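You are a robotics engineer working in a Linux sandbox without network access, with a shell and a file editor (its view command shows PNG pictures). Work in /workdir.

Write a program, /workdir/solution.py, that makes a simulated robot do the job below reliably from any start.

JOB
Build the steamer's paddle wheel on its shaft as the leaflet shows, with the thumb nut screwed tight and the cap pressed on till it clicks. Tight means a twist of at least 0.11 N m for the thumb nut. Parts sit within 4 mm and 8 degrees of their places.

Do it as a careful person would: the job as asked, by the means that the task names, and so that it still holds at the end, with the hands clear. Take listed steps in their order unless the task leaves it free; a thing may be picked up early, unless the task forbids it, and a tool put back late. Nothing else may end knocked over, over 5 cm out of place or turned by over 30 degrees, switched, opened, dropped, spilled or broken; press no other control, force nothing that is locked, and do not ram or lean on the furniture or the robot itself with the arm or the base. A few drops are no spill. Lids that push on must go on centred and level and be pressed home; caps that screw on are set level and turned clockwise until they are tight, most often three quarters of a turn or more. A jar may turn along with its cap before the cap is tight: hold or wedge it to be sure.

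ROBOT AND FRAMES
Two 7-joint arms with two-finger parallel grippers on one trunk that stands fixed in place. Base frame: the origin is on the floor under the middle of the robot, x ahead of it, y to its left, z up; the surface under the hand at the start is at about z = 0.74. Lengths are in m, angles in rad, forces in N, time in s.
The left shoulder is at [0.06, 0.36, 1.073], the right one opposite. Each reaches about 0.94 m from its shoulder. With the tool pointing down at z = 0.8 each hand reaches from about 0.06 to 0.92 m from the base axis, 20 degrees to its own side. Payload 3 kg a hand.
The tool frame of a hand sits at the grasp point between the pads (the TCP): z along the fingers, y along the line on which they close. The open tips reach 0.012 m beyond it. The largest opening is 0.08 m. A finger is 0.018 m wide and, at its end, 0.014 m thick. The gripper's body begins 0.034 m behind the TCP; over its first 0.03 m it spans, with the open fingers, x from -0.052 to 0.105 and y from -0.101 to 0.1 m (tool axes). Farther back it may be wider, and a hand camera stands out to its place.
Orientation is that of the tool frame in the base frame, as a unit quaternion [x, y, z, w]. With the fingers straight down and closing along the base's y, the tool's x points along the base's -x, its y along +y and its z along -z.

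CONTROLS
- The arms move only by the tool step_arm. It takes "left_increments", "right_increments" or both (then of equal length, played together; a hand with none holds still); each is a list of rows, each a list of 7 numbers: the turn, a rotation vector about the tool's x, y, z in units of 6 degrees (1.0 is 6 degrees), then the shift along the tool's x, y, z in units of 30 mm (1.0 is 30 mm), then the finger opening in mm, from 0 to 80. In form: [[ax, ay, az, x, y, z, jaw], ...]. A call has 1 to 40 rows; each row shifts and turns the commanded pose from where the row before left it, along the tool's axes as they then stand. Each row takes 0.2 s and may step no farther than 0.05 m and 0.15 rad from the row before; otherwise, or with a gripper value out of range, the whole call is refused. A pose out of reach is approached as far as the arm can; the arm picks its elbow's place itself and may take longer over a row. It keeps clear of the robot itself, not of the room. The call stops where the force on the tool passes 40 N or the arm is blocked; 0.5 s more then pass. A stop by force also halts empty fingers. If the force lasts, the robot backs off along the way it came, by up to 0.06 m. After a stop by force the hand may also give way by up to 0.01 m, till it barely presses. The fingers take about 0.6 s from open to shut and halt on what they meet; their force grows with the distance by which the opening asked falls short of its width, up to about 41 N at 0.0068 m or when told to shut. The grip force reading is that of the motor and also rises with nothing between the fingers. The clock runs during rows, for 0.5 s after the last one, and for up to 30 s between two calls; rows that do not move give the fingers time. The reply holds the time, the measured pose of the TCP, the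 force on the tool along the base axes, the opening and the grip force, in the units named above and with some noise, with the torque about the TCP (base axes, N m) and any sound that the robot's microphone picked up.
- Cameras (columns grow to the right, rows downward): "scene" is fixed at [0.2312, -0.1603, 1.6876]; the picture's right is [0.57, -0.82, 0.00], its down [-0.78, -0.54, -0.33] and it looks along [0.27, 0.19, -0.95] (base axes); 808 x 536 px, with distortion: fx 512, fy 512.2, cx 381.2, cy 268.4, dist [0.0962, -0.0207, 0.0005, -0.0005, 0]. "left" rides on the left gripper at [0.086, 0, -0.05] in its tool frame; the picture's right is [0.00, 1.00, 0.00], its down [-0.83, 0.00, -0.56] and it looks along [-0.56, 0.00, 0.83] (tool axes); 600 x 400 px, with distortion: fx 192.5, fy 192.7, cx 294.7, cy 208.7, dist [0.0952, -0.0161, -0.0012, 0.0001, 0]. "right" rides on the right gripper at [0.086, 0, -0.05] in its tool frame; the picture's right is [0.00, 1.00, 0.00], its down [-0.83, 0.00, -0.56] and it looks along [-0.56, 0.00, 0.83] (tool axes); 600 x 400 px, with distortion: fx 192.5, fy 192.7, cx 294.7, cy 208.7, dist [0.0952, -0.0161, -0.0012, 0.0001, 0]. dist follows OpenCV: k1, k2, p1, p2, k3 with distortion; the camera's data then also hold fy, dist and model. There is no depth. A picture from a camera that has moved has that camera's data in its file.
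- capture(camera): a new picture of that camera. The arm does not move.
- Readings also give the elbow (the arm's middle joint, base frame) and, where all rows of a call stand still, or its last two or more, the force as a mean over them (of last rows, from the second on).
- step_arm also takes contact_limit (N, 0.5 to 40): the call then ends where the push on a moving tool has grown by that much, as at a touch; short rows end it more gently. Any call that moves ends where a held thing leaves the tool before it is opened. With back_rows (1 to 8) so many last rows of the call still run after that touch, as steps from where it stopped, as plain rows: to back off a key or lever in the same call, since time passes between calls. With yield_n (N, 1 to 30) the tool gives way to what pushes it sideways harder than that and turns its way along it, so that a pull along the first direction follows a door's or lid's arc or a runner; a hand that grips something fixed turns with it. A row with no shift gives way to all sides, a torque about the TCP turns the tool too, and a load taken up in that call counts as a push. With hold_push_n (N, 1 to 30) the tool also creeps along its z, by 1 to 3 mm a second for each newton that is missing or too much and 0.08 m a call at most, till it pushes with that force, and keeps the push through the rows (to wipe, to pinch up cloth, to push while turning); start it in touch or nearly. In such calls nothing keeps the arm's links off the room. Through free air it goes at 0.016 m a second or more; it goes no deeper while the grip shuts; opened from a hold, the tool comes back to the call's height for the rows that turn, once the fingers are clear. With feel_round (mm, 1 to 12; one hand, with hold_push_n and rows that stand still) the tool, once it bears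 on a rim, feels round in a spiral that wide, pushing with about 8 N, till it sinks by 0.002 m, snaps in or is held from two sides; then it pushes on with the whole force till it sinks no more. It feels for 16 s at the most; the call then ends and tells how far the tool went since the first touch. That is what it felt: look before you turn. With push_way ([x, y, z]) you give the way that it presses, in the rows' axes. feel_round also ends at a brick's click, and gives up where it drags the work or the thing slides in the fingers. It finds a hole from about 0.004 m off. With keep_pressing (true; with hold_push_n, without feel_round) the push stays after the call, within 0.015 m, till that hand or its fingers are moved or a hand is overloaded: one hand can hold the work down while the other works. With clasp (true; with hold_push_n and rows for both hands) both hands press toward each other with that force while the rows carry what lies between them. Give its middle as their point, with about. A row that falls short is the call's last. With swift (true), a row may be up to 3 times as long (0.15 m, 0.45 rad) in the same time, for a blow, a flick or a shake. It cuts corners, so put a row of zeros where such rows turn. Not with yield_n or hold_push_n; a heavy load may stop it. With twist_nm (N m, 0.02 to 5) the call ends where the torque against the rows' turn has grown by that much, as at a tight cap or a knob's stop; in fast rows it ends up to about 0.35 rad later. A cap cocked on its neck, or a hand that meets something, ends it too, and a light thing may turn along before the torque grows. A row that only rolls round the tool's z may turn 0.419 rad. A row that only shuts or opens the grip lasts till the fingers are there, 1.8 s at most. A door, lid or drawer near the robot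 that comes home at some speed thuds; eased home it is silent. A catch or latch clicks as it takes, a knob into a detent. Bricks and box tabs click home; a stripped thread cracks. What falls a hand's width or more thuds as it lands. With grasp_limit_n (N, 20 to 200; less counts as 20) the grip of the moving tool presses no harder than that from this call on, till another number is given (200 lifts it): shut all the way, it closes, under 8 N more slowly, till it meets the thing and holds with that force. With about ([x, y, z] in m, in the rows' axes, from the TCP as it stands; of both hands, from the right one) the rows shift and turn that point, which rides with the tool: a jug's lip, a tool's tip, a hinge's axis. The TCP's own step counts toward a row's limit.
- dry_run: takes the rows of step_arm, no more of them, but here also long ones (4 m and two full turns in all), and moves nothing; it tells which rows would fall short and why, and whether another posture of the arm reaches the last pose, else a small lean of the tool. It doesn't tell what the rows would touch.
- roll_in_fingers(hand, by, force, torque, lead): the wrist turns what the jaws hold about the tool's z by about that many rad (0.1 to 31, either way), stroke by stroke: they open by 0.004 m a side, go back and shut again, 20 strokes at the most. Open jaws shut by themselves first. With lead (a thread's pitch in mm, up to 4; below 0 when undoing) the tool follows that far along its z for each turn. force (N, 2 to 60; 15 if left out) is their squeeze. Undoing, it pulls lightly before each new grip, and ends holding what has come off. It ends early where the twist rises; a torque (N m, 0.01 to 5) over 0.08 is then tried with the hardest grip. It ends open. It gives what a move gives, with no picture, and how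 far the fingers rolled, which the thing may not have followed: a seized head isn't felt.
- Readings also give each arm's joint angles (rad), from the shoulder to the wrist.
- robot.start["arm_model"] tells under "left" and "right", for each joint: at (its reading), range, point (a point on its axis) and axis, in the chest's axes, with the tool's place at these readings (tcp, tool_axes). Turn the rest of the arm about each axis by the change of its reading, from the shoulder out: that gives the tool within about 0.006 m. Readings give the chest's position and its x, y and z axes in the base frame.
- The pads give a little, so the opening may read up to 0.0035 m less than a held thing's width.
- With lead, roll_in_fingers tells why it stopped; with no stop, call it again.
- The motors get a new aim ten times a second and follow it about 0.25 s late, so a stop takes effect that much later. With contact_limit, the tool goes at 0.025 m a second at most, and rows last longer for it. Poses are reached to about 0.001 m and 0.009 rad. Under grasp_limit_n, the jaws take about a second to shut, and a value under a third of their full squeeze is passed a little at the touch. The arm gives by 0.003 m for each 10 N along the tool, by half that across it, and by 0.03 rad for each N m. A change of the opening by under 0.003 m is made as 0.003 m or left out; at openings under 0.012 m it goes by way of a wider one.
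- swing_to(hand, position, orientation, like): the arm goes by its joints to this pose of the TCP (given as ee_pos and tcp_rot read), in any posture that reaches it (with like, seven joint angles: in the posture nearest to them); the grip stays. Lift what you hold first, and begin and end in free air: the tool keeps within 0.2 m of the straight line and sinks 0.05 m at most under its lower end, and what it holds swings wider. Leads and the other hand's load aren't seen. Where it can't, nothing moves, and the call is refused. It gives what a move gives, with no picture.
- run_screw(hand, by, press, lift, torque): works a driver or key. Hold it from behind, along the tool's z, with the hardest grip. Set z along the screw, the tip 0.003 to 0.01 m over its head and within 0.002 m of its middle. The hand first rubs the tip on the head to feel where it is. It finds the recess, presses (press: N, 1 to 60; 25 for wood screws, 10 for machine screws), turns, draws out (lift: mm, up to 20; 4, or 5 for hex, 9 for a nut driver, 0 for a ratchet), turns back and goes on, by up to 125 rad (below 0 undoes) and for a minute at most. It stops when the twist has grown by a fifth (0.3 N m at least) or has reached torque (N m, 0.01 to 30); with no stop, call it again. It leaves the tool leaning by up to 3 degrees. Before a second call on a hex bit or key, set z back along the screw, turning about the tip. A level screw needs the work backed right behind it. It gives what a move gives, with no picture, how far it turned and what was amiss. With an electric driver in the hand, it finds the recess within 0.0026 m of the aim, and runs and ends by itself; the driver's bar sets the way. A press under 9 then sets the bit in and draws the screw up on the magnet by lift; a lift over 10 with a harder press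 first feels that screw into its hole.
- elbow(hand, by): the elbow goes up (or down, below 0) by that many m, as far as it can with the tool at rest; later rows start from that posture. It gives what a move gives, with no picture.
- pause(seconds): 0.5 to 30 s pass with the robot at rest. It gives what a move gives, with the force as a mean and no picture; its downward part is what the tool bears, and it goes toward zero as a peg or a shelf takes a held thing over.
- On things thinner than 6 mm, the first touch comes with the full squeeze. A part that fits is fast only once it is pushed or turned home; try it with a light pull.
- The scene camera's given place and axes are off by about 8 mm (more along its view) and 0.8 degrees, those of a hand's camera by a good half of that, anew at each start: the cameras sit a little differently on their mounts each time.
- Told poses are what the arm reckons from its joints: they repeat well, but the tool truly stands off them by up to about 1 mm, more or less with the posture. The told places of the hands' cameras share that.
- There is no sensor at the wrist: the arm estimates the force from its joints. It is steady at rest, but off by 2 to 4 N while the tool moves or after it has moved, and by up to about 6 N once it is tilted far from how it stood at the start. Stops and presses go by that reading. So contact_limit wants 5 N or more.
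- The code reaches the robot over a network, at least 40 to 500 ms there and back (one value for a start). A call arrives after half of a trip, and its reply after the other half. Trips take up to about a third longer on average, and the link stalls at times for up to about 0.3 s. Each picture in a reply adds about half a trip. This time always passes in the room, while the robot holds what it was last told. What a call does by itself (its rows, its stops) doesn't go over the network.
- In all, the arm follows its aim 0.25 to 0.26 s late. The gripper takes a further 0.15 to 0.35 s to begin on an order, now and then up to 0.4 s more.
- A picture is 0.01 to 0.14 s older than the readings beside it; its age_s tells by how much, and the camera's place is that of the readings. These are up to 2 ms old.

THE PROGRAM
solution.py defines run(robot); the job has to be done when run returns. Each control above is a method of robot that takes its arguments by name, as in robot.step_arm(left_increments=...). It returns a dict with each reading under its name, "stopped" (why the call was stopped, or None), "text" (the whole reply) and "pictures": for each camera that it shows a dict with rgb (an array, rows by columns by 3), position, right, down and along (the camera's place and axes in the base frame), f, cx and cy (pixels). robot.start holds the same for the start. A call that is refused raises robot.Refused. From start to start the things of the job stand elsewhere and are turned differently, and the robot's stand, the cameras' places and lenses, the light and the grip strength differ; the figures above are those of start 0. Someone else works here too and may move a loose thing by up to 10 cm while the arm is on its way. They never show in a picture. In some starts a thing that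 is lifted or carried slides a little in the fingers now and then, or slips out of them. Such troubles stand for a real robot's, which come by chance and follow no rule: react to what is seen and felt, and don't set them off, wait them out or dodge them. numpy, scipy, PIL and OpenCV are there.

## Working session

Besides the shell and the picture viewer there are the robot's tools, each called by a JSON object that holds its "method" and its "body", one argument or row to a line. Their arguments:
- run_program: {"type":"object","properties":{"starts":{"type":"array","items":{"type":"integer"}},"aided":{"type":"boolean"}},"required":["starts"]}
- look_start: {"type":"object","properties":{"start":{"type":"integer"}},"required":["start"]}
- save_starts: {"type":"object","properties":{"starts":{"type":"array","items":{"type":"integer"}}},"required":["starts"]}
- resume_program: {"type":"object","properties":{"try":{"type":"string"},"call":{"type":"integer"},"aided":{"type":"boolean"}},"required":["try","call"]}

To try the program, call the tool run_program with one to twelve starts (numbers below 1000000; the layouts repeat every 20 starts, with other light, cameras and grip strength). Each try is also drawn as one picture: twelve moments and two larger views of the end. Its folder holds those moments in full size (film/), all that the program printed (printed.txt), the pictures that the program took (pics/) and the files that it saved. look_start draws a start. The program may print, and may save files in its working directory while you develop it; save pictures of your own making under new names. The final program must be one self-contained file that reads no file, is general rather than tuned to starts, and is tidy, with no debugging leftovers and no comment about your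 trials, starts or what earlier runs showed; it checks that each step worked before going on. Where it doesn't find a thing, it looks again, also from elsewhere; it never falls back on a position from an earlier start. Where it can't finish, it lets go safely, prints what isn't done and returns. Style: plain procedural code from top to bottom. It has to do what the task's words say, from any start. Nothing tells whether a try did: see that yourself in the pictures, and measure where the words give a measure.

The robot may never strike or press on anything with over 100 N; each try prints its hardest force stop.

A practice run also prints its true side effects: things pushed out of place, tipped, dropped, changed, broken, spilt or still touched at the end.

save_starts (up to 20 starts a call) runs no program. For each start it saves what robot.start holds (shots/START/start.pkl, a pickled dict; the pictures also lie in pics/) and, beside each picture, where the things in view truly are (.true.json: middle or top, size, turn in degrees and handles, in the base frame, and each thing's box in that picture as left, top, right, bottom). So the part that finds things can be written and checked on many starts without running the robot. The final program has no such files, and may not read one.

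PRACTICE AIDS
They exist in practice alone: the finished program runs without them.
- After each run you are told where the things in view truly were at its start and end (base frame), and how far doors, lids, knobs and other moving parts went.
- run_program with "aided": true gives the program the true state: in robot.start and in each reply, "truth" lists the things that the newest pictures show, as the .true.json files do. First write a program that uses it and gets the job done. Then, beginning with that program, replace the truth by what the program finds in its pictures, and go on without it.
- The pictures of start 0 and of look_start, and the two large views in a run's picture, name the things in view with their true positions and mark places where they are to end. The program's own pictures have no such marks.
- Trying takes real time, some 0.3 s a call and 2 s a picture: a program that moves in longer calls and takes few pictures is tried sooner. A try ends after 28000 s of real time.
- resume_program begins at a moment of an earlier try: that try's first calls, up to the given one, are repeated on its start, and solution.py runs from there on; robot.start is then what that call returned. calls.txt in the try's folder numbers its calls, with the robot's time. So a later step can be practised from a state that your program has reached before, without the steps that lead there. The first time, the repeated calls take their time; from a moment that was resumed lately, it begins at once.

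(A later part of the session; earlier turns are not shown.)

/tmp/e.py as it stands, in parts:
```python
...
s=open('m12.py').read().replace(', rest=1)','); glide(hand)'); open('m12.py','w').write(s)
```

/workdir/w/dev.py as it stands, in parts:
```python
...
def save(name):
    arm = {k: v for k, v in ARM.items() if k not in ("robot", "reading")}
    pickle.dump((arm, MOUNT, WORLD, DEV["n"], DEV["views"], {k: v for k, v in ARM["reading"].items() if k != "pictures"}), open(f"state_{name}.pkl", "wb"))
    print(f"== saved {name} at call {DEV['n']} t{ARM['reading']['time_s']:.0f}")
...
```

{"method": "run_program", "body": {
  "starts": [622,623,624,625,626,627,628,629,630,631]
}}

```text
start 622: the program ran to its end; ended at 1145 s after 501 calls; force stops 0; side effects: none; picture: runs/042_start622/film.png
truly, at the start (base frame, m): wheel shaft stand middle [0.455, -0.045, 0.827], turned -118.0 degrees; wheel rim middle [0.379, 0.13, 0.758], turned 30.0 degrees; wheel rim middle [0.569, 0.177, 0.758], turned -86.0 degrees; spacer sleeve middle [0.379, -0.166, 0.773], turned -144.0 degrees; paddle board middle [0.37, -0.214, 0.787], turned -96.0 degrees; paddle board middle [0.43, -0.22, 0.787], turned -96.0 degrees; paddle board middle [0.49, -0.227, 0.787], turned -96.0 degrees; paddle board middle [0.549, -0.233, 0.787], turned -96.0 degrees; paddle board middle [0.363, -0.286, 0.787], turned -96.0 degrees; paddle board middle [0.422, -0.292, 0.787], turned -96.0 degrees; paddle board middle [0.482, -0.298, 0.787], turned -96.0 degrees; paddle board middle [0.542, -0.305, 0.787], turned -96.0 degrees; belt pulley middle [0.345, -0.105, 0.755], turned -10.0 degrees; thrust collar middle [0.547, -0.144, 0.754], turned -123.0 degrees; thumb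 nut middle [0.608, -0.043, 0.756], turned -174.0 degrees; shaft cap middle [0.426, -0.165, 0.757], turned 136.0 degrees
truly, at the end (base frame, m): wheel shaft stand middle [0.462, -0.029, 0.827], turned 149.0 degrees; wheel rim middle [0.462, -0.029, 0.784], turned -120.0 degrees; wheel rim middle [0.462, -0.029, 0.85], turned -118.0 degrees; spacer sleeve middle [0.462, -0.029, 0.817], turned 127.0 degrees; paddle board middle [0.485, 0.012, 0.811], turned 60.0 degrees; paddle board middle [0.448, 0.017, 0.811], turned 105.0 degrees; paddle board middle [0.503, -0.053, 0.811], turned -30.0 degrees; paddle board middle [0.475, -0.075, 0.811], turned -75.0 degrees; paddle board middle [0.508, -0.016, 0.811], turned 15.0 degrees; paddle board middle [0.42, -0.006, 0.811], turned 151.0 degrees; paddle board middle [0.416, -0.043, 0.811], turned -164.0 degrees; paddle board middle [0.438, -0.071, 0.811], turned -119.0 degrees; belt pulley middle [0.462, -0.029, 0.865], turned -119.0 degrees; thrust collar middle [0.462, -0.029, 0.876], turned 12.0 degrees; thumb nut middle [0.462, -0.029, 0.889], turned 125.0 degrees; shaft cap middle [0.462, -0.029, 0.905], turned -58.0 degrees
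The pulley has caught above its place and is taken off again.
Setback: the stand has not come to its new place.
The paddle wheel is built.

start 623: the program ran to its end; ended at 977 s after 421 calls; force stops 0; side effects: none; picture: runs/042_start623/film.png
truly, at the start (base frame, m): wheel shaft stand middle [0.569, -0.021, 0.827], turned 83.0 degrees; wheel rim middle [0.547, 0.192, 0.758], turned -90.0 degrees; wheel rim middle [0.701, 0.197, 0.758], turned -6.0 degrees; spacer sleeve middle [0.708, -0.092, 0.773], turned -114.0 degrees; paddle board middle [0.535, -0.226, 0.787], turned -90.0 degrees; paddle board middle [0.595, -0.226, 0.787], turned -90.0 degrees; paddle board middle [0.655, -0.226, 0.787], turned -90.0 degrees; paddle board middle [0.715, -0.226, 0.787], turned -90.0 degrees; paddle board middle [0.535, -0.298, 0.787], turned -90.0 degrees; paddle board middle [0.595, -0.298, 0.787], turned -90.0 degrees; paddle board middle [0.655, -0.298, 0.787], turned -90.0 degrees; paddle board middle [0.715, -0.298, 0.787], turned -90.0 degrees; belt pulley middle [0.739, 0.055, 0.755], turned -14.0 degrees; thrust collar middle [0.751, -0.071, 0.754], turned -29.0 degrees; thumb nut middle [0.652, -0.026, 0.756], turned -105.0 degrees; shaft cap middle [0.503, 0.073, 0.757], turned 127.0 degrees
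truly, at the end (base frame, m): wheel shaft stand middle [0.57, -0.021, 0.827], turned -15.0 degrees; wheel rim middle [0.569, -0.021, 0.784], turned 165.0 degrees; wheel rim middle [0.569, -0.021, 0.85], turned -15.0 degrees; spacer sleeve middle [0.57, -0.021, 0.817], turned 149.0 degrees; paddle board middle [0.611, 0.003, 0.811], turned 31.0 degrees; paddle board middle [0.545, 0.02, 0.811], turned 120.0 degrees; paddle board middle [0.594, -0.063, 0.811], turned -60.0 degrees; paddle board middle [0.558, -0.068, 0.811], turned -105.0 degrees; paddle board middle [0.616, -0.034, 0.811], turned -15.0 degrees; paddle board middle [0.582, 0.025, 0.811], turned 76.0 degrees; paddle board middle [0.523, -0.009, 0.811], turned 165.0 degrees; paddle board middle [0.528, -0.046, 0.811], turned -150.0 degrees; belt pulley middle [0.569, -0.021, 0.865], turned -105.0 degrees; thrust collar middle [0.57, -0.022, 0.876], turned 31.0 degrees; thumb nut middle [0.57, -0.021, 0.889], turned -180.0 degrees; shaft cap middle [0.57, -0.021, 0.905], turned -113.0 degrees
The paddle wheel is built.

start 624: the program ran to its end; ended at 1089 s after 475 calls; force stops 0; side effects: none; picture: runs/042_start624/film.png
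truly, at the start (base frame, m): wheel shaft stand middle [0.743, -0.043, 0.827], turned 11.0 degrees; wheel rim middle [0.554, 0.188, 0.758], turned -91.0 degrees; wheel rim middle [0.735, 0.171, 0.758], turned 86.0 degrees; spacer sleeve middle [0.542, -0.133, 0.773], turned -124.0 degrees; paddle board middle [0.534, -0.23, 0.787], turned -91.0 degrees; paddle board middle [0.594, -0.231, 0.787], turned -91.0 degrees; paddle board middle [0.654, -0.232, 0.787], turned -91.0 degrees; paddle board middle [0.714, -0.233, 0.787], turned -91.0 degrees; paddle board middle [0.533, -0.302, 0.787], turned -91.0 degrees; paddle board middle [0.593, -0.303, 0.787], turned -91.0 degrees; paddle board middle [0.653, -0.304, 0.787], turned -91.0 degrees; paddle board middle [0.713, -0.305, 0.787], turned -91.0 degrees; belt pulley middle [0.503, 0.063, 0.755], turned -132.0 degrees; thrust collar middle [0.641, 0.042, 0.754], turned 148.0 degrees; thumb nut middle [0.593, 0.029, 0.756], turned -74.0 degrees; shaft cap middle [0.751, -0.268, 0.757], turned -20.0 degrees
truly, at the end (base frame, m): wheel shaft stand middle [0.743, -0.042, 0.827], turned 177.0 degrees; wheel rim middle [0.743, -0.042, 0.85], turned -92.0 degrees; wheel rim middle [0.743, -0.042, 0.784], turned -92.0 degrees; spacer sleeve middle [0.743, -0.042, 0.817], turned 56.0 degrees; paddle board middle [0.711, -0.007, 0.811], turned 133.0 degrees; paddle board middle [0.741, -0.09, 0.811], turned -92.0 degrees; paddle board middle [0.776, -0.077, 0.811], turned -47.0 degrees; paddle board middle [0.745, 0.006, 0.811], turned 88.0 degrees; paddle board middle [0.695, -0.04, 0.811], turned 178.0 degrees; paddle board middle [0.708, -0.074, 0.811], turned -137.0 degrees; paddle board middle [0.791, -0.044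, 0.811], turned -3.0 degrees; paddle board middle [0.778, -0.009, 0.811], turned 43.0 degrees; belt pulley middle [0.743, -0.042, 0.865], turned 178.0 degrees; thrust collar middle [0.743, -0.042, 0.876], turned -139.0 degrees; thumb nut middle [0.743, -0.042, 0.889], turned -105.0 degrees; shaft cap middle [0.743, -0.042, 0.905], turned 48.0 degrees
Setback: the rim has left the fingers.
The paddle wheel is built.

start 625: the program ran to its end; ended at 1025 s after 403 calls; force stops 0; side effects: none; picture: runs/042_start625/film.png
truly, at the start (base frame, m): wheel shaft stand middle [0.612, 0.141, 0.827], turned 5.0 degrees; wheel rim middle [0.416, 0.377, 0.758], turned 138.0 degrees; wheel rim middle [0.625, 0.312, 0.758], turned 8.0 degrees; spacer sleeve middle [0.401, 0.169, 0.773], turned 71.0 degrees; paddle board middle [0.435, -0.026, 0.787], turned -90.0 degrees; paddle board middle [0.495, -0.026, 0.787], turned -90.0 degrees; paddle board middle [0.555, -0.026, 0.787], turned -90.0 degrees; paddle board middle [0.615, -0.026, 0.787], turned -90.0 degrees; paddle board middle [0.435, -0.098, 0.787], turned -90.0 degrees; paddle board middle [0.495, -0.098, 0.787], turned -90.0 degrees; paddle board middle [0.555, -0.098, 0.787], turned -90.0 degrees; paddle board middle [0.615, -0.098, 0.787], turned -90.0 degrees; belt pulley middle [0.395, 0.05, 0.755], turned 145.0 degrees; thrust collar middle [0.404, 0.211, 0.754], turned -118.0 degrees; thumb nut middle [0.662, -0.012, 0.756], turned -77.0 degrees; shaft cap middle [0.441, 0.147, 0.757], turned -50.0 degrees
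truly, at the end (base frame, m): wheel shaft stand middle [0.613, 0.141, 0.827], turned -145.0 degrees; wheel rim middle [0.613, 0.141, 0.85], turned 125.0 degrees; wheel rim middle [0.613, 0.141, 0.784], turned -145.0 degrees; spacer sleeve middle [0.613, 0.141, 0.817], turned -63.0 degrees; paddle board middle [0.64, 0.102, 0.811], turned -55.0 degrees; paddle board middle [0.604, 0.094, 0.811], turned -100.0 degrees; paddle board middle [0.66, 0.133, 0.811], turned -10.0 degrees; paddle board middle [0.652, 0.169, 0.811], turned 35.0 degrees; paddle board middle [0.574, 0.114, 0.811], turned -145.0 degrees; paddle board middle [0.566, 0.15, 0.811], turned 170.0 degrees; paddle board middle [0.585, 0.18, 0.811], turned 125.0 degrees; paddle board middle [0.621, 0.189, 0.811], turned 80.0 degrees; belt pulley middle [0.613, 0.141, 0.865], turned 125.0 degrees; thrust collar middle [0.613, 0.141, 0.876], turned -142.0 degrees; thumb nut middle [0.613, 0.141, 0.889], turned -11.0 degrees; shaft cap middle [0.613, 0.141, 0.905], turned 0.0 degrees
The paddle wheel is built.

start 626: the program ran to its end; ended at 974 s after 427 calls; force stops 0; side effects: none; picture: runs/042_start626/film.png
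truly, at the start (base frame, m): wheel shaft stand middle [0.638, 0.085, 0.827], turned -88.0 degrees; wheel rim middle [0.602, 0.252, 0.758], turned -94.0 degrees; wheel rim middle [0.763, 0.216, 0.758], turned -88.0 degrees; spacer sleeve middle [0.773, 0.1, 0.773], turned -59.0 degrees; paddle board middle [0.563, -0.164, 0.787], turned -94.0 degrees; paddle board middle [0.623, -0.168, 0.787], turned -94.0 degrees; paddle board middle [0.683, -0.172, 0.787], turned -94.0 degrees; paddle board middle [0.743, -0.176, 0.787], turned -94.0 degrees; paddle board middle [0.558, -0.236, 0.787], turned -94.0 degrees; paddle board middle [0.618, -0.24, 0.787], turned -94.0 degrees; paddle board middle [0.678, -0.244, 0.787], turned -94.0 degrees; paddle board middle [0.738, -0.248, 0.787], turned -94.0 degrees; belt pulley middle [0.785, -0.075, 0.755], turned 8.0 degrees; thrust collar middle [0.73, -0.091, 0.754], turned -147.0 degrees; thumb nut middle [0.548, -0.006, 0.756], turned 31.0 degrees; shaft cap middle [0.623, -0.012, 0.757], turned -65.0 degrees
truly, at the end (base frame, m): wheel shaft stand middle [0.639, 0.085, 0.827], turned 125.0 degrees; wheel rim middle [0.639, 0.085, 0.784], turned 126.0 degrees; wheel rim middle [0.639, 0.085, 0.85], turned -54.0 degrees; spacer sleeve middle [0.639, 0.085, 0.817], turned 142.0 degrees; paddle board middle [0.667, 0.047, 0.811], turned -54.0 degrees; paddle board middle [0.632, 0.038, 0.811], turned -99.0 degrees; paddle board middle [0.678, 0.113, 0.811], turned 36.0 degrees; paddle board middle [0.647, 0.133, 0.811], turned 81.0 degrees; paddle board middle [0.6, 0.057, 0.811], turned -144.0 degrees; paddle board middle [0.687, 0.078, 0.811], turned -9.0 degrees; paddle board middle [0.592, 0.093, 0.811], turned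 171.0 degrees; paddle board middle [0.611, 0.124, 0.811], turned 126.0 degrees; belt pulley middle [0.639, 0.085, 0.865], turned -55.0 degrees; thrust collar middle [0.639, 0.085, 0.876], turned -142.0 degrees; thumb nut middle [0.639, 0.085, 0.889], turned -9.0 degrees; shaft cap middle [0.639, 0.085, 0.905], turned -75.0 degrees
The paddle wheel is built.

start 627: the program ran to its end; ended at 906 s after 407 calls; force stops 0; side effects: none; picture: runs/042_start627/film.png
truly, at the start (base frame, m): wheel shaft stand middle [0.462, 0.002, 0.827], turned 10.0 degrees; wheel rim middle [0.503, 0.247, 0.758], turned -90.0 degrees; wheel rim middle [0.647, 0.239, 0.758], turned -80.0 degrees; spacer sleeve middle [0.571, 0.068, 0.773], turned 3.0 degrees; paddle board middle [0.49, -0.171, 0.787], turned -90.0 degrees; paddle board middle [0.55, -0.171, 0.787], turned -90.0 degrees; paddle board middle [0.61, -0.171, 0.787], turned -90.0 degrees; paddle board middle [0.67, -0.171, 0.787], turned -90.0 degrees; paddle board middle [0.49, -0.243, 0.787], turned -90.0 degrees; paddle board middle [0.55, -0.243, 0.787], turned -90.0 degrees; paddle board middle [0.61, -0.243, 0.787], turned -90.0 degrees; paddle board middle [0.67, -0.243, 0.787], turned -90.0 degrees; belt pulley middle [0.557, 0.012, 0.755], turned -179.0 degrees; thrust collar middle [0.625, -0.09, 0.754], turned -134.0 degrees; thumb nut middle [0.507, -0.095, 0.756], turned 161.0 degrees; shaft cap middle [0.475, 0.153, 0.757], turned -29.0 degrees
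truly, at the end (base frame, m): wheel shaft stand middle [0.462, 0.019, 0.827], turned -97.0 degrees; wheel rim middle [0.462, 0.018, 0.784], turned 173.0 degrees; wheel rim middle [0.462, 0.019, 0.85], turned -97.0 degrees; spacer sleeve middle [0.462, 0.019, 0.817], turned -123.0 degrees; paddle board middle [0.5, 0.048, 0.811], turned 38.0 degrees; paddle board middle [0.433, 0.056, 0.811], turned 128.0 degrees; paddle board middle [0.415, 0.024, 0.811], turned 173.0 degrees; paddle board middle [0.457, -0.029, 0.811], turned -97.0 degrees; paddle board middle [0.51, 0.013, 0.811], turned -7.0 degrees; paddle board middle [0.468, 0.066, 0.811], turned 83.0 degrees; paddle board middle [0.492, -0.019, 0.811], turned -52.0 degrees; paddle board middle [0.425, -0.011, 0.811], turned -142.0 degrees; belt pulley middle [0.462, 0.019, 0.865], turned 173.0 degrees; thrust collar middle [0.463, 0.019, 0.876], turned -141.0 degrees; thumb nut middle [0.462, 0.019, 0.889], turned 169.0 degrees; shaft cap middle [0.462, 0.019, 0.905], turned -21.0 degrees
The paddle wheel is built.

start 628: the program ran to its end; ended at 905 s after 406 calls; force stops 0; side effects: none; picture: runs/042_start628/film.png
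truly, at the start (base frame, m): wheel shaft stand middle [0.524, 0.157, 0.827], turned -39.0 degrees; wheel rim middle [0.495, 0.398, 0.758], turned -154.0 degrees; wheel rim middle [0.684, 0.391, 0.758], turned -78.0 degrees; spacer sleeve middle [0.654, 0.099, 0.773], turned -179.0 degrees; paddle board middle [0.543, -0.024, 0.787], turned -88.0 degrees; paddle board middle [0.603, -0.022, 0.787], turned -88.0 degrees; paddle board middle [0.663, -0.02, 0.787], turned -88.0 degrees; paddle board middle [0.723, -0.017, 0.787], turned -88.0 degrees; paddle board middle [0.545, -0.096, 0.787], turned -88.0 degrees; paddle board middle [0.605, -0.094, 0.787], turned -88.0 degrees; paddle board middle [0.665, -0.092, 0.787], turned -88.0 degrees; paddle board middle [0.725, -0.089, 0.787], turned -88.0 degrees; belt pulley middle [0.752, 0.126, 0.755], turned 94.0 degrees; thrust collar middle [0.664, 0.215, 0.754], turned -172.0 degrees; thumb nut middle [0.502, 0.263, 0.756], turned 36.0 degrees; shaft cap middle [0.551, 0.028, 0.757], turned 8.0 degrees
truly, at the end (base frame, m): wheel shaft stand middle [0.524, 0.16, 0.827], turned 128.0 degrees; wheel rim middle [0.524, 0.16, 0.784], turned -51.0 degrees; wheel rim middle [0.524, 0.16, 0.85], turned -141.0 degrees; spacer sleeve middle [0.524, 0.16, 0.817], turned -6.0 degrees; paddle board middle [0.486, 0.13, 0.811], turned -141.0 degrees; paddle board middle [0.518, 0.112, 0.811], turned -97.0 degrees; paddle board middle [0.561, 0.189, 0.811], turned 39.0 degrees; paddle board middle [0.529, 0.207, 0.811], turned 84.0 degrees; paddle board middle [0.476, 0.165, 0.811], turned 173.0 degrees; paddle board middle [0.554, 0.122, 0.811], turned -51.0 degrees; paddle board middle [0.571, 0.154, 0.811], turned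 -6.0 degrees; paddle board middle [0.494, 0.197, 0.811], turned 129.0 degrees; belt pulley middle [0.524, 0.16, 0.865], turned 38.0 degrees; thrust collar middle [0.524, 0.16, 0.876], turned -134.0 degrees; thumb nut middle [0.524, 0.16, 0.889], turned 30.0 degrees; shaft cap middle [0.524, 0.16, 0.905], turned 2.0 degrees
The paddle wheel is built.

start 629: the program ran to its end; ended at 860 s after 405 calls; force stops 0; side effects: none; picture: runs/042_start629/film.png
truly, at the start (base frame, m): wheel shaft stand middle [0.501, 0.009, 0.827], turned 26.0 degrees; wheel rim middle [0.497, 0.231, 0.758], turned -71.0 degrees; wheel rim middle [0.706, 0.237, 0.758], turned -166.0 degrees; spacer sleeve middle [0.526, 0.11, 0.773], turned 128.0 degrees; paddle board middle [0.531, -0.193, 0.787], turned -91.0 degrees; paddle board middle [0.591, -0.194, 0.787], turned -91.0 degrees; paddle board middle [0.651, -0.195, 0.787], turned -91.0 degrees; paddle board middle [0.711, -0.196, 0.787], turned -91.0 degrees; paddle board middle [0.53, -0.265, 0.787], turned -91.0 degrees; paddle board middle [0.59, -0.266, 0.787], turned -91.0 degrees; paddle board middle [0.65, -0.267, 0.787], turned -91.0 degrees; paddle board middle [0.71, -0.268, 0.787], turned -91.0 degrees; belt pulley middle [0.619, 0.051, 0.755], turned -85.0 degrees; thrust collar middle [0.498, -0.089, 0.754], turned 31.0 degrees; thumb nut middle [0.599, -0.032, 0.756], turned -89.0 degrees; shaft cap middle [0.672, -0.062, 0.757], turned -4.0 degrees
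truly, at the end (base frame, m): wheel shaft stand middle [0.502, 0.009, 0.827], turned -79.0 degrees; wheel rim middle [0.502, 0.009, 0.784], turned -167.0 degrees; wheel rim middle [0.502, 0.009, 0.85], turned -167.0 degrees; spacer sleeve middle [0.502, 0.009, 0.817], turned 21.0 degrees; paddle board middle [0.549, 0.02, 0.811], turned 13.0 degrees; paddle board middle [0.491, 0.056, 0.811], turned 103.0 degrees; paddle board middle [0.527, 0.05, 0.811], turned 58.0 degrees; paddle board middle [0.456, -0.002, 0.811], turned -167.0 degrees; paddle board middle [0.543, -0.016, 0.811], turned -32.0 degrees; paddle board middle [0.462, 0.034, 0.811], turned 148.0 degrees; paddle board middle [0.513, -0.038, 0.811], turned -77.0 degrees; paddle board middle [0.477, -0.032, 0.811], turned -122.0 degrees; belt pulley middle [0.502, 0.009, 0.865], turned -79.0 degrees; thrust collar middle [0.502, 0.009, 0.876], turned 178.0 degrees; thumb nut middle [0.502, 0.009, 0.889], turned 44.0 degrees; shaft cap middle [0.502, 0.009, 0.905], turned -7.0 degrees
The paddle wheel is built.

start 630: the program ran to its end; ended at 866 s after 392 calls; force stops 0; side effects: none; picture: runs/042_start630/film.png
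truly, at the start (base frame, m): wheel shaft stand middle [0.707, -0.039, 0.827], turned -153.0 degrees; wheel rim middle [0.623, 0.214, 0.758], turned -95.0 degrees; wheel rim middle [0.766, 0.192, 0.758], turned -85.0 degrees; spacer sleeve middle [0.776, -0.143, 0.773], turned 36.0 degrees; paddle board middle [0.571, -0.201, 0.787], turned -95.0 degrees; paddle board middle [0.631, -0.207, 0.787], turned -95.0 degrees; paddle board middle [0.691, -0.213, 0.787], turned -95.0 degrees; paddle board middle [0.75, -0.218, 0.787], turned -95.0 degrees; paddle board middle [0.564, -0.273, 0.787], turned -95.0 degrees; paddle board middle [0.624, -0.279, 0.787], turned -95.0 degrees; paddle board middle [0.684, -0.284, 0.787], turned -95.0 degrees; paddle board middle [0.744, -0.29, 0.787], turned -95.0 degrees; belt pulley middle [0.562, 0.003, 0.755], turned -140.0 degrees; thrust collar middle [0.68, 0.082, 0.754], turned -37.0 degrees; thumb nut middle [0.553, 0.069, 0.756], turned -119.0 degrees; shaft cap middle [0.672, -0.156, 0.757], turned -38.0 degrees
truly, at the end (base frame, m): wheel shaft stand middle [0.714, -0.023, 0.827], turned 58.0 degrees; wheel rim middle [0.714, -0.023, 0.85], turned -122.0 degrees; wheel rim middle [0.714, -0.023, 0.784], turned 148.0 degrees; spacer sleeve middle [0.714, -0.023, 0.817], turned 49.0 degrees; paddle board middle [0.667, -0.033, 0.811], turned -167.0 degrees; paddle board middle [0.688, -0.063, 0.811], turned -122.0 degrees; paddle board middle [0.76, -0.012, 0.811], turned 13.0 degrees; paddle board middle [0.673, 0.002, 0.811], turned 148.0 degrees; paddle board middle [0.724, -0.069, 0.811], turned -77.0 degrees; paddle board middle [0.754, -0.048, 0.811], turned -32.0 degrees; paddle board middle [0.739, 0.018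, 0.811], turned 58.0 degrees; paddle board middle [0.703, 0.024, 0.811], turned 103.0 degrees; belt pulley middle [0.714, -0.023, 0.865], turned 148.0 degrees; thrust collar middle [0.714, -0.023, 0.876], turned 6.0 degrees; thumb nut middle [0.714, -0.023, 0.889], turned -150.0 degrees; shaft cap middle [0.714, -0.023, 0.905], turned -40.0 degrees
The paddle wheel is built.

start 631: the program ran to its end; ended at 1092 s after 489 calls; force stops 0; side effects: none; picture: runs/042_start631/film.png
truly, at the start (base frame, m): wheel shaft stand middle [0.507, 0.0, 0.827], turned -62.0 degrees; wheel rim middle [0.437, 0.179, 0.758], turned -11.0 degrees; wheel rim middle [0.641, 0.234, 0.758], turned -80.0 degrees; spacer sleeve middle [0.692, -0.065, 0.773], turned 31.0 degrees; paddle board middle [0.485, -0.176, 0.787], turned -90.0 degrees; paddle board middle [0.545, -0.176, 0.787], turned -90.0 degrees; paddle board middle [0.605, -0.176, 0.787], turned -90.0 degrees; paddle board middle [0.665, -0.176, 0.787], turned -90.0 degrees; paddle board middle [0.485, -0.248, 0.787], turned -90.0 degrees; paddle board middle [0.545, -0.248, 0.787], turned -90.0 degrees; paddle board middle [0.605, -0.248, 0.787], turned -90.0 degrees; paddle board middle [0.665, -0.248, 0.787], turned -90.0 degrees; belt pulley middle [0.654, 0.029, 0.755], turned -43.0 degrees; thrust collar middle [0.668, 0.096, 0.754], turned -163.0 degrees; thumb nut middle [0.599, -0.046, 0.756], turned -36.0 degrees; shaft cap middle [0.712, 0.041, 0.757], turned -133.0 degrees
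truly, at the end (base frame, m): wheel shaft stand middle [0.48, 0.012, 0.827], turned -164.0 degrees; wheel rim middle [0.479, 0.012, 0.784], turned -74.0 degrees; wheel rim middle [0.479, 0.012, 0.85], turned -164.0 degrees; spacer sleeve middle [0.479, 0.012, 0.817], turned -87.0 degrees; paddle board middle [0.526, 0.025, 0.811], turned 16.0 degrees; paddle board middle [0.466, 0.058, 0.811], turned 106.0 degrees; paddle board middle [0.503, 0.054, 0.811], turned 61.0 degrees; paddle board middle [0.433, -0.001, 0.811], turned -164.0 degrees; paddle board middle [0.521, -0.011, 0.811], turned -29.0 degrees; paddle board middle [0.437, 0.035, 0.811], turned 151.0 degrees; paddle board middle [0.493, -0.034, 0.811], turned -74.0 degrees; paddle board middle [0.456, -0.03, 0.811], turned -119.0 degrees; belt pulley middle [0.479, 0.012, 0.865], turned 16.0 degrees; thrust collar middle [0.479, 0.012, 0.876], turned -176.0 degrees; thumb nut middle [0.48, 0.012, 0.889], turned 70.0 degrees; paddle wheel work board middle [0.565, 0.014, 0.751], turned -90.0 degrees
Setback: the rim has left the fingers.
Setback: the stand has not come to its new place.
The paddle wheel is built.
```

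```bash
cd /workdir/runs/042_start631; ls; ls film pics | tail -40; tail -30 printed.txt
```

```text
calls.txt
film
film.png
pics
printed.txt
solution.py
440_left.json
440_left.png
450_left.json
450_left.png
454_left.json
454_left.png
457_left.json
457_left.png
463_left.json
463_left.png
466_left.json
466_left.png
479_left.json
479_left.png
482_left.json
482_left.png
487_left.json
487_left.png
490_left.json
490_left.png
496_left.json
496_left.png
498_left.json
498_left.png
506_left.json
506_left.png
513_left.json
513_left.png
519_right.json
519_right.png
522_right.json
522_right.png
525_right.json
525_right.png
530_left.json
530_left.png
533_left.json
533_left.png
536_left.json
536_left.png
Setback: the rim has left the fingers.
Setback: the stand has not come to its new place.
The paddle wheel is built.
```

View /workdir/runs/042_start631/film.png

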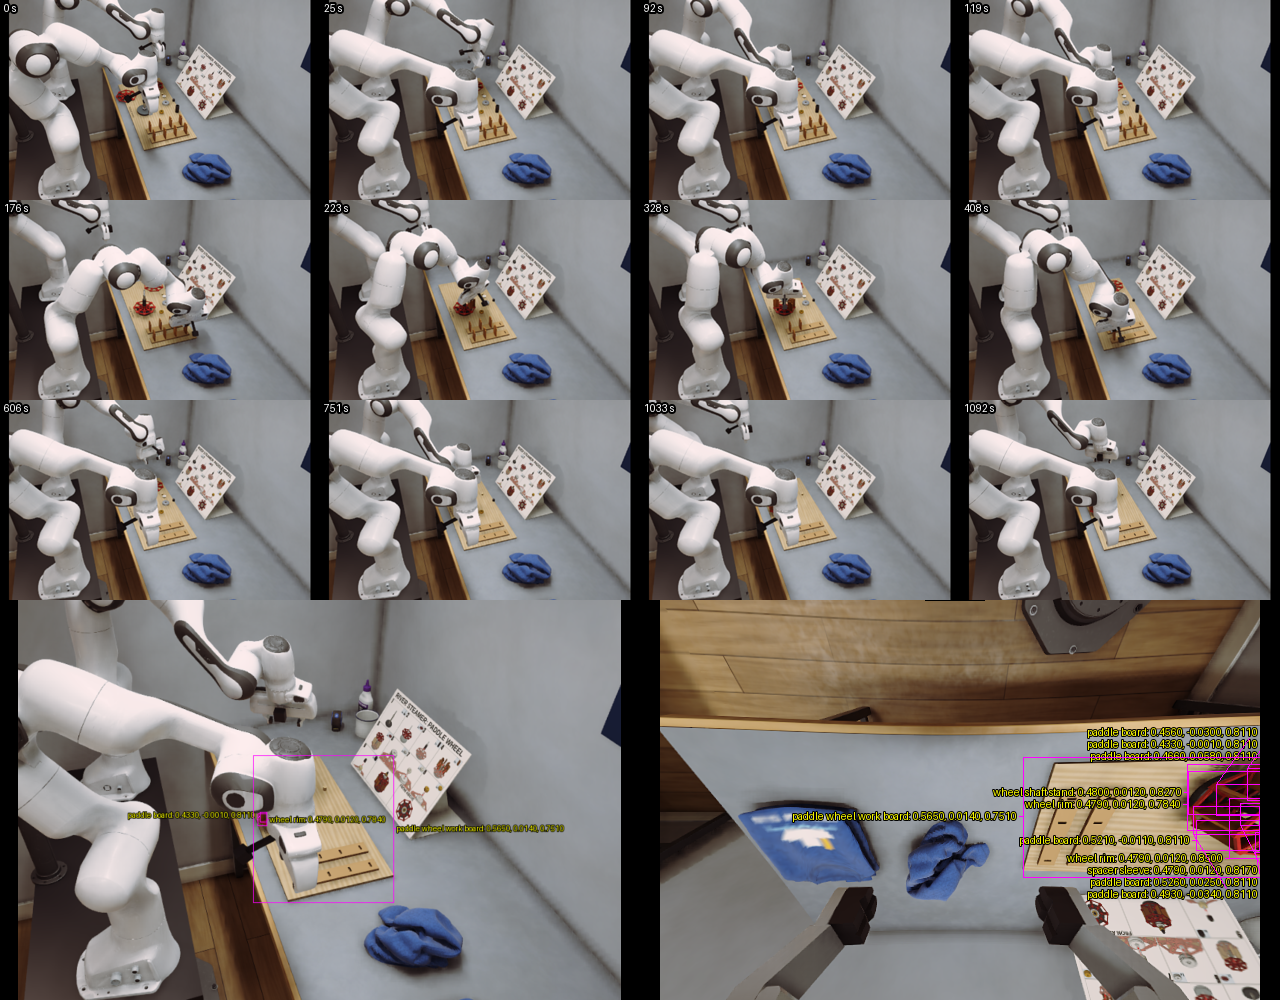

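```bash
cd /workdir/runs/042_start631; tail -32 calls.txt | cut -c1-260; ls film; python3 -c "
from PIL import Image
ims=[Image.open('pics/%s.png'%n).convert('RGB') for n in ['513_left','530_left','533_left','536_left']]
W=Image.new('RGB',(1200,800))
for i,m in enumerate(ims): W.paste(m,((i%2)*600,(i//2)*400))
W.save('/workdir/w/a.png')"
```

```text
458 1014.2 s capture
459 1020.1 s step_arm
460 1021.3 s step_arm
461 1023.1 s step_arm
462 1024.8 s step_arm
463 1026.0 s step_arm
464 1027.3 s step_arm
465 1027.4 s capture
466 1033.1 s swing_to
467 1034.0 s step_arm
468 1037.3 s swing_to
469 1038.1 s step_arm
470 1038.3 s capture
471 1040.5 s swing_to
472 1041.3 s step_arm
473 1041.4 s capture
474 1044.1 s swing_to
475 1044.9 s step_arm
476 1045.0 s capture
477 1048.0 s swing_to
478 1048.9 s step_arm
479 1051.7 s swing_to
480 1053.0 s step_arm
481 1053.1 s capture
482 1055.2 s swing_to
483 1056.0 s step_arm
484 1056.1 s capture
485 1058.9 s swing_to
486 1059.7 s step_arm
487 1059.8 s capture
488 1090.6 s step_arm
489 1091.5 s step_arm
00_0s.png
01_25s.png
02_92s.png
03_119s.png
04_176s.png
05_223s.png
06_328s.png
07_408s.png
08_606s.png
09_751s.png
10_1033s.png
11_1092s.png
```

View /workdir/w/a.png

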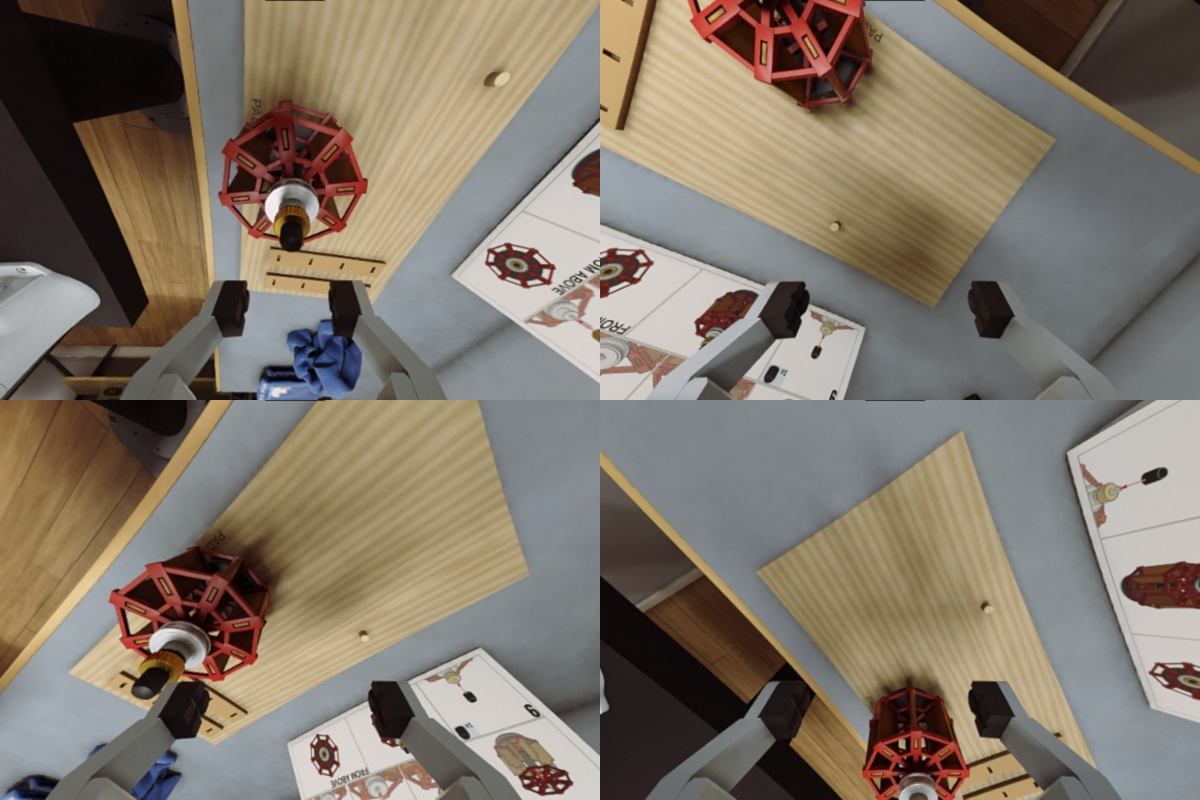

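```bash
cd /workdir; cmp solution.py runs/042_start631/solution.py && echo same; wc -l solution.py; grep -n "click" solution.py
```

```text
same
1906 solution.py
1756:    """Pushes the cap down the shaft, harder each time, till it is heard to click."""
1760:        if any(word in ARM["reading"]["text"] for word in ("snap", "click")):
1762:    raise Setback("the cap does not click")
```

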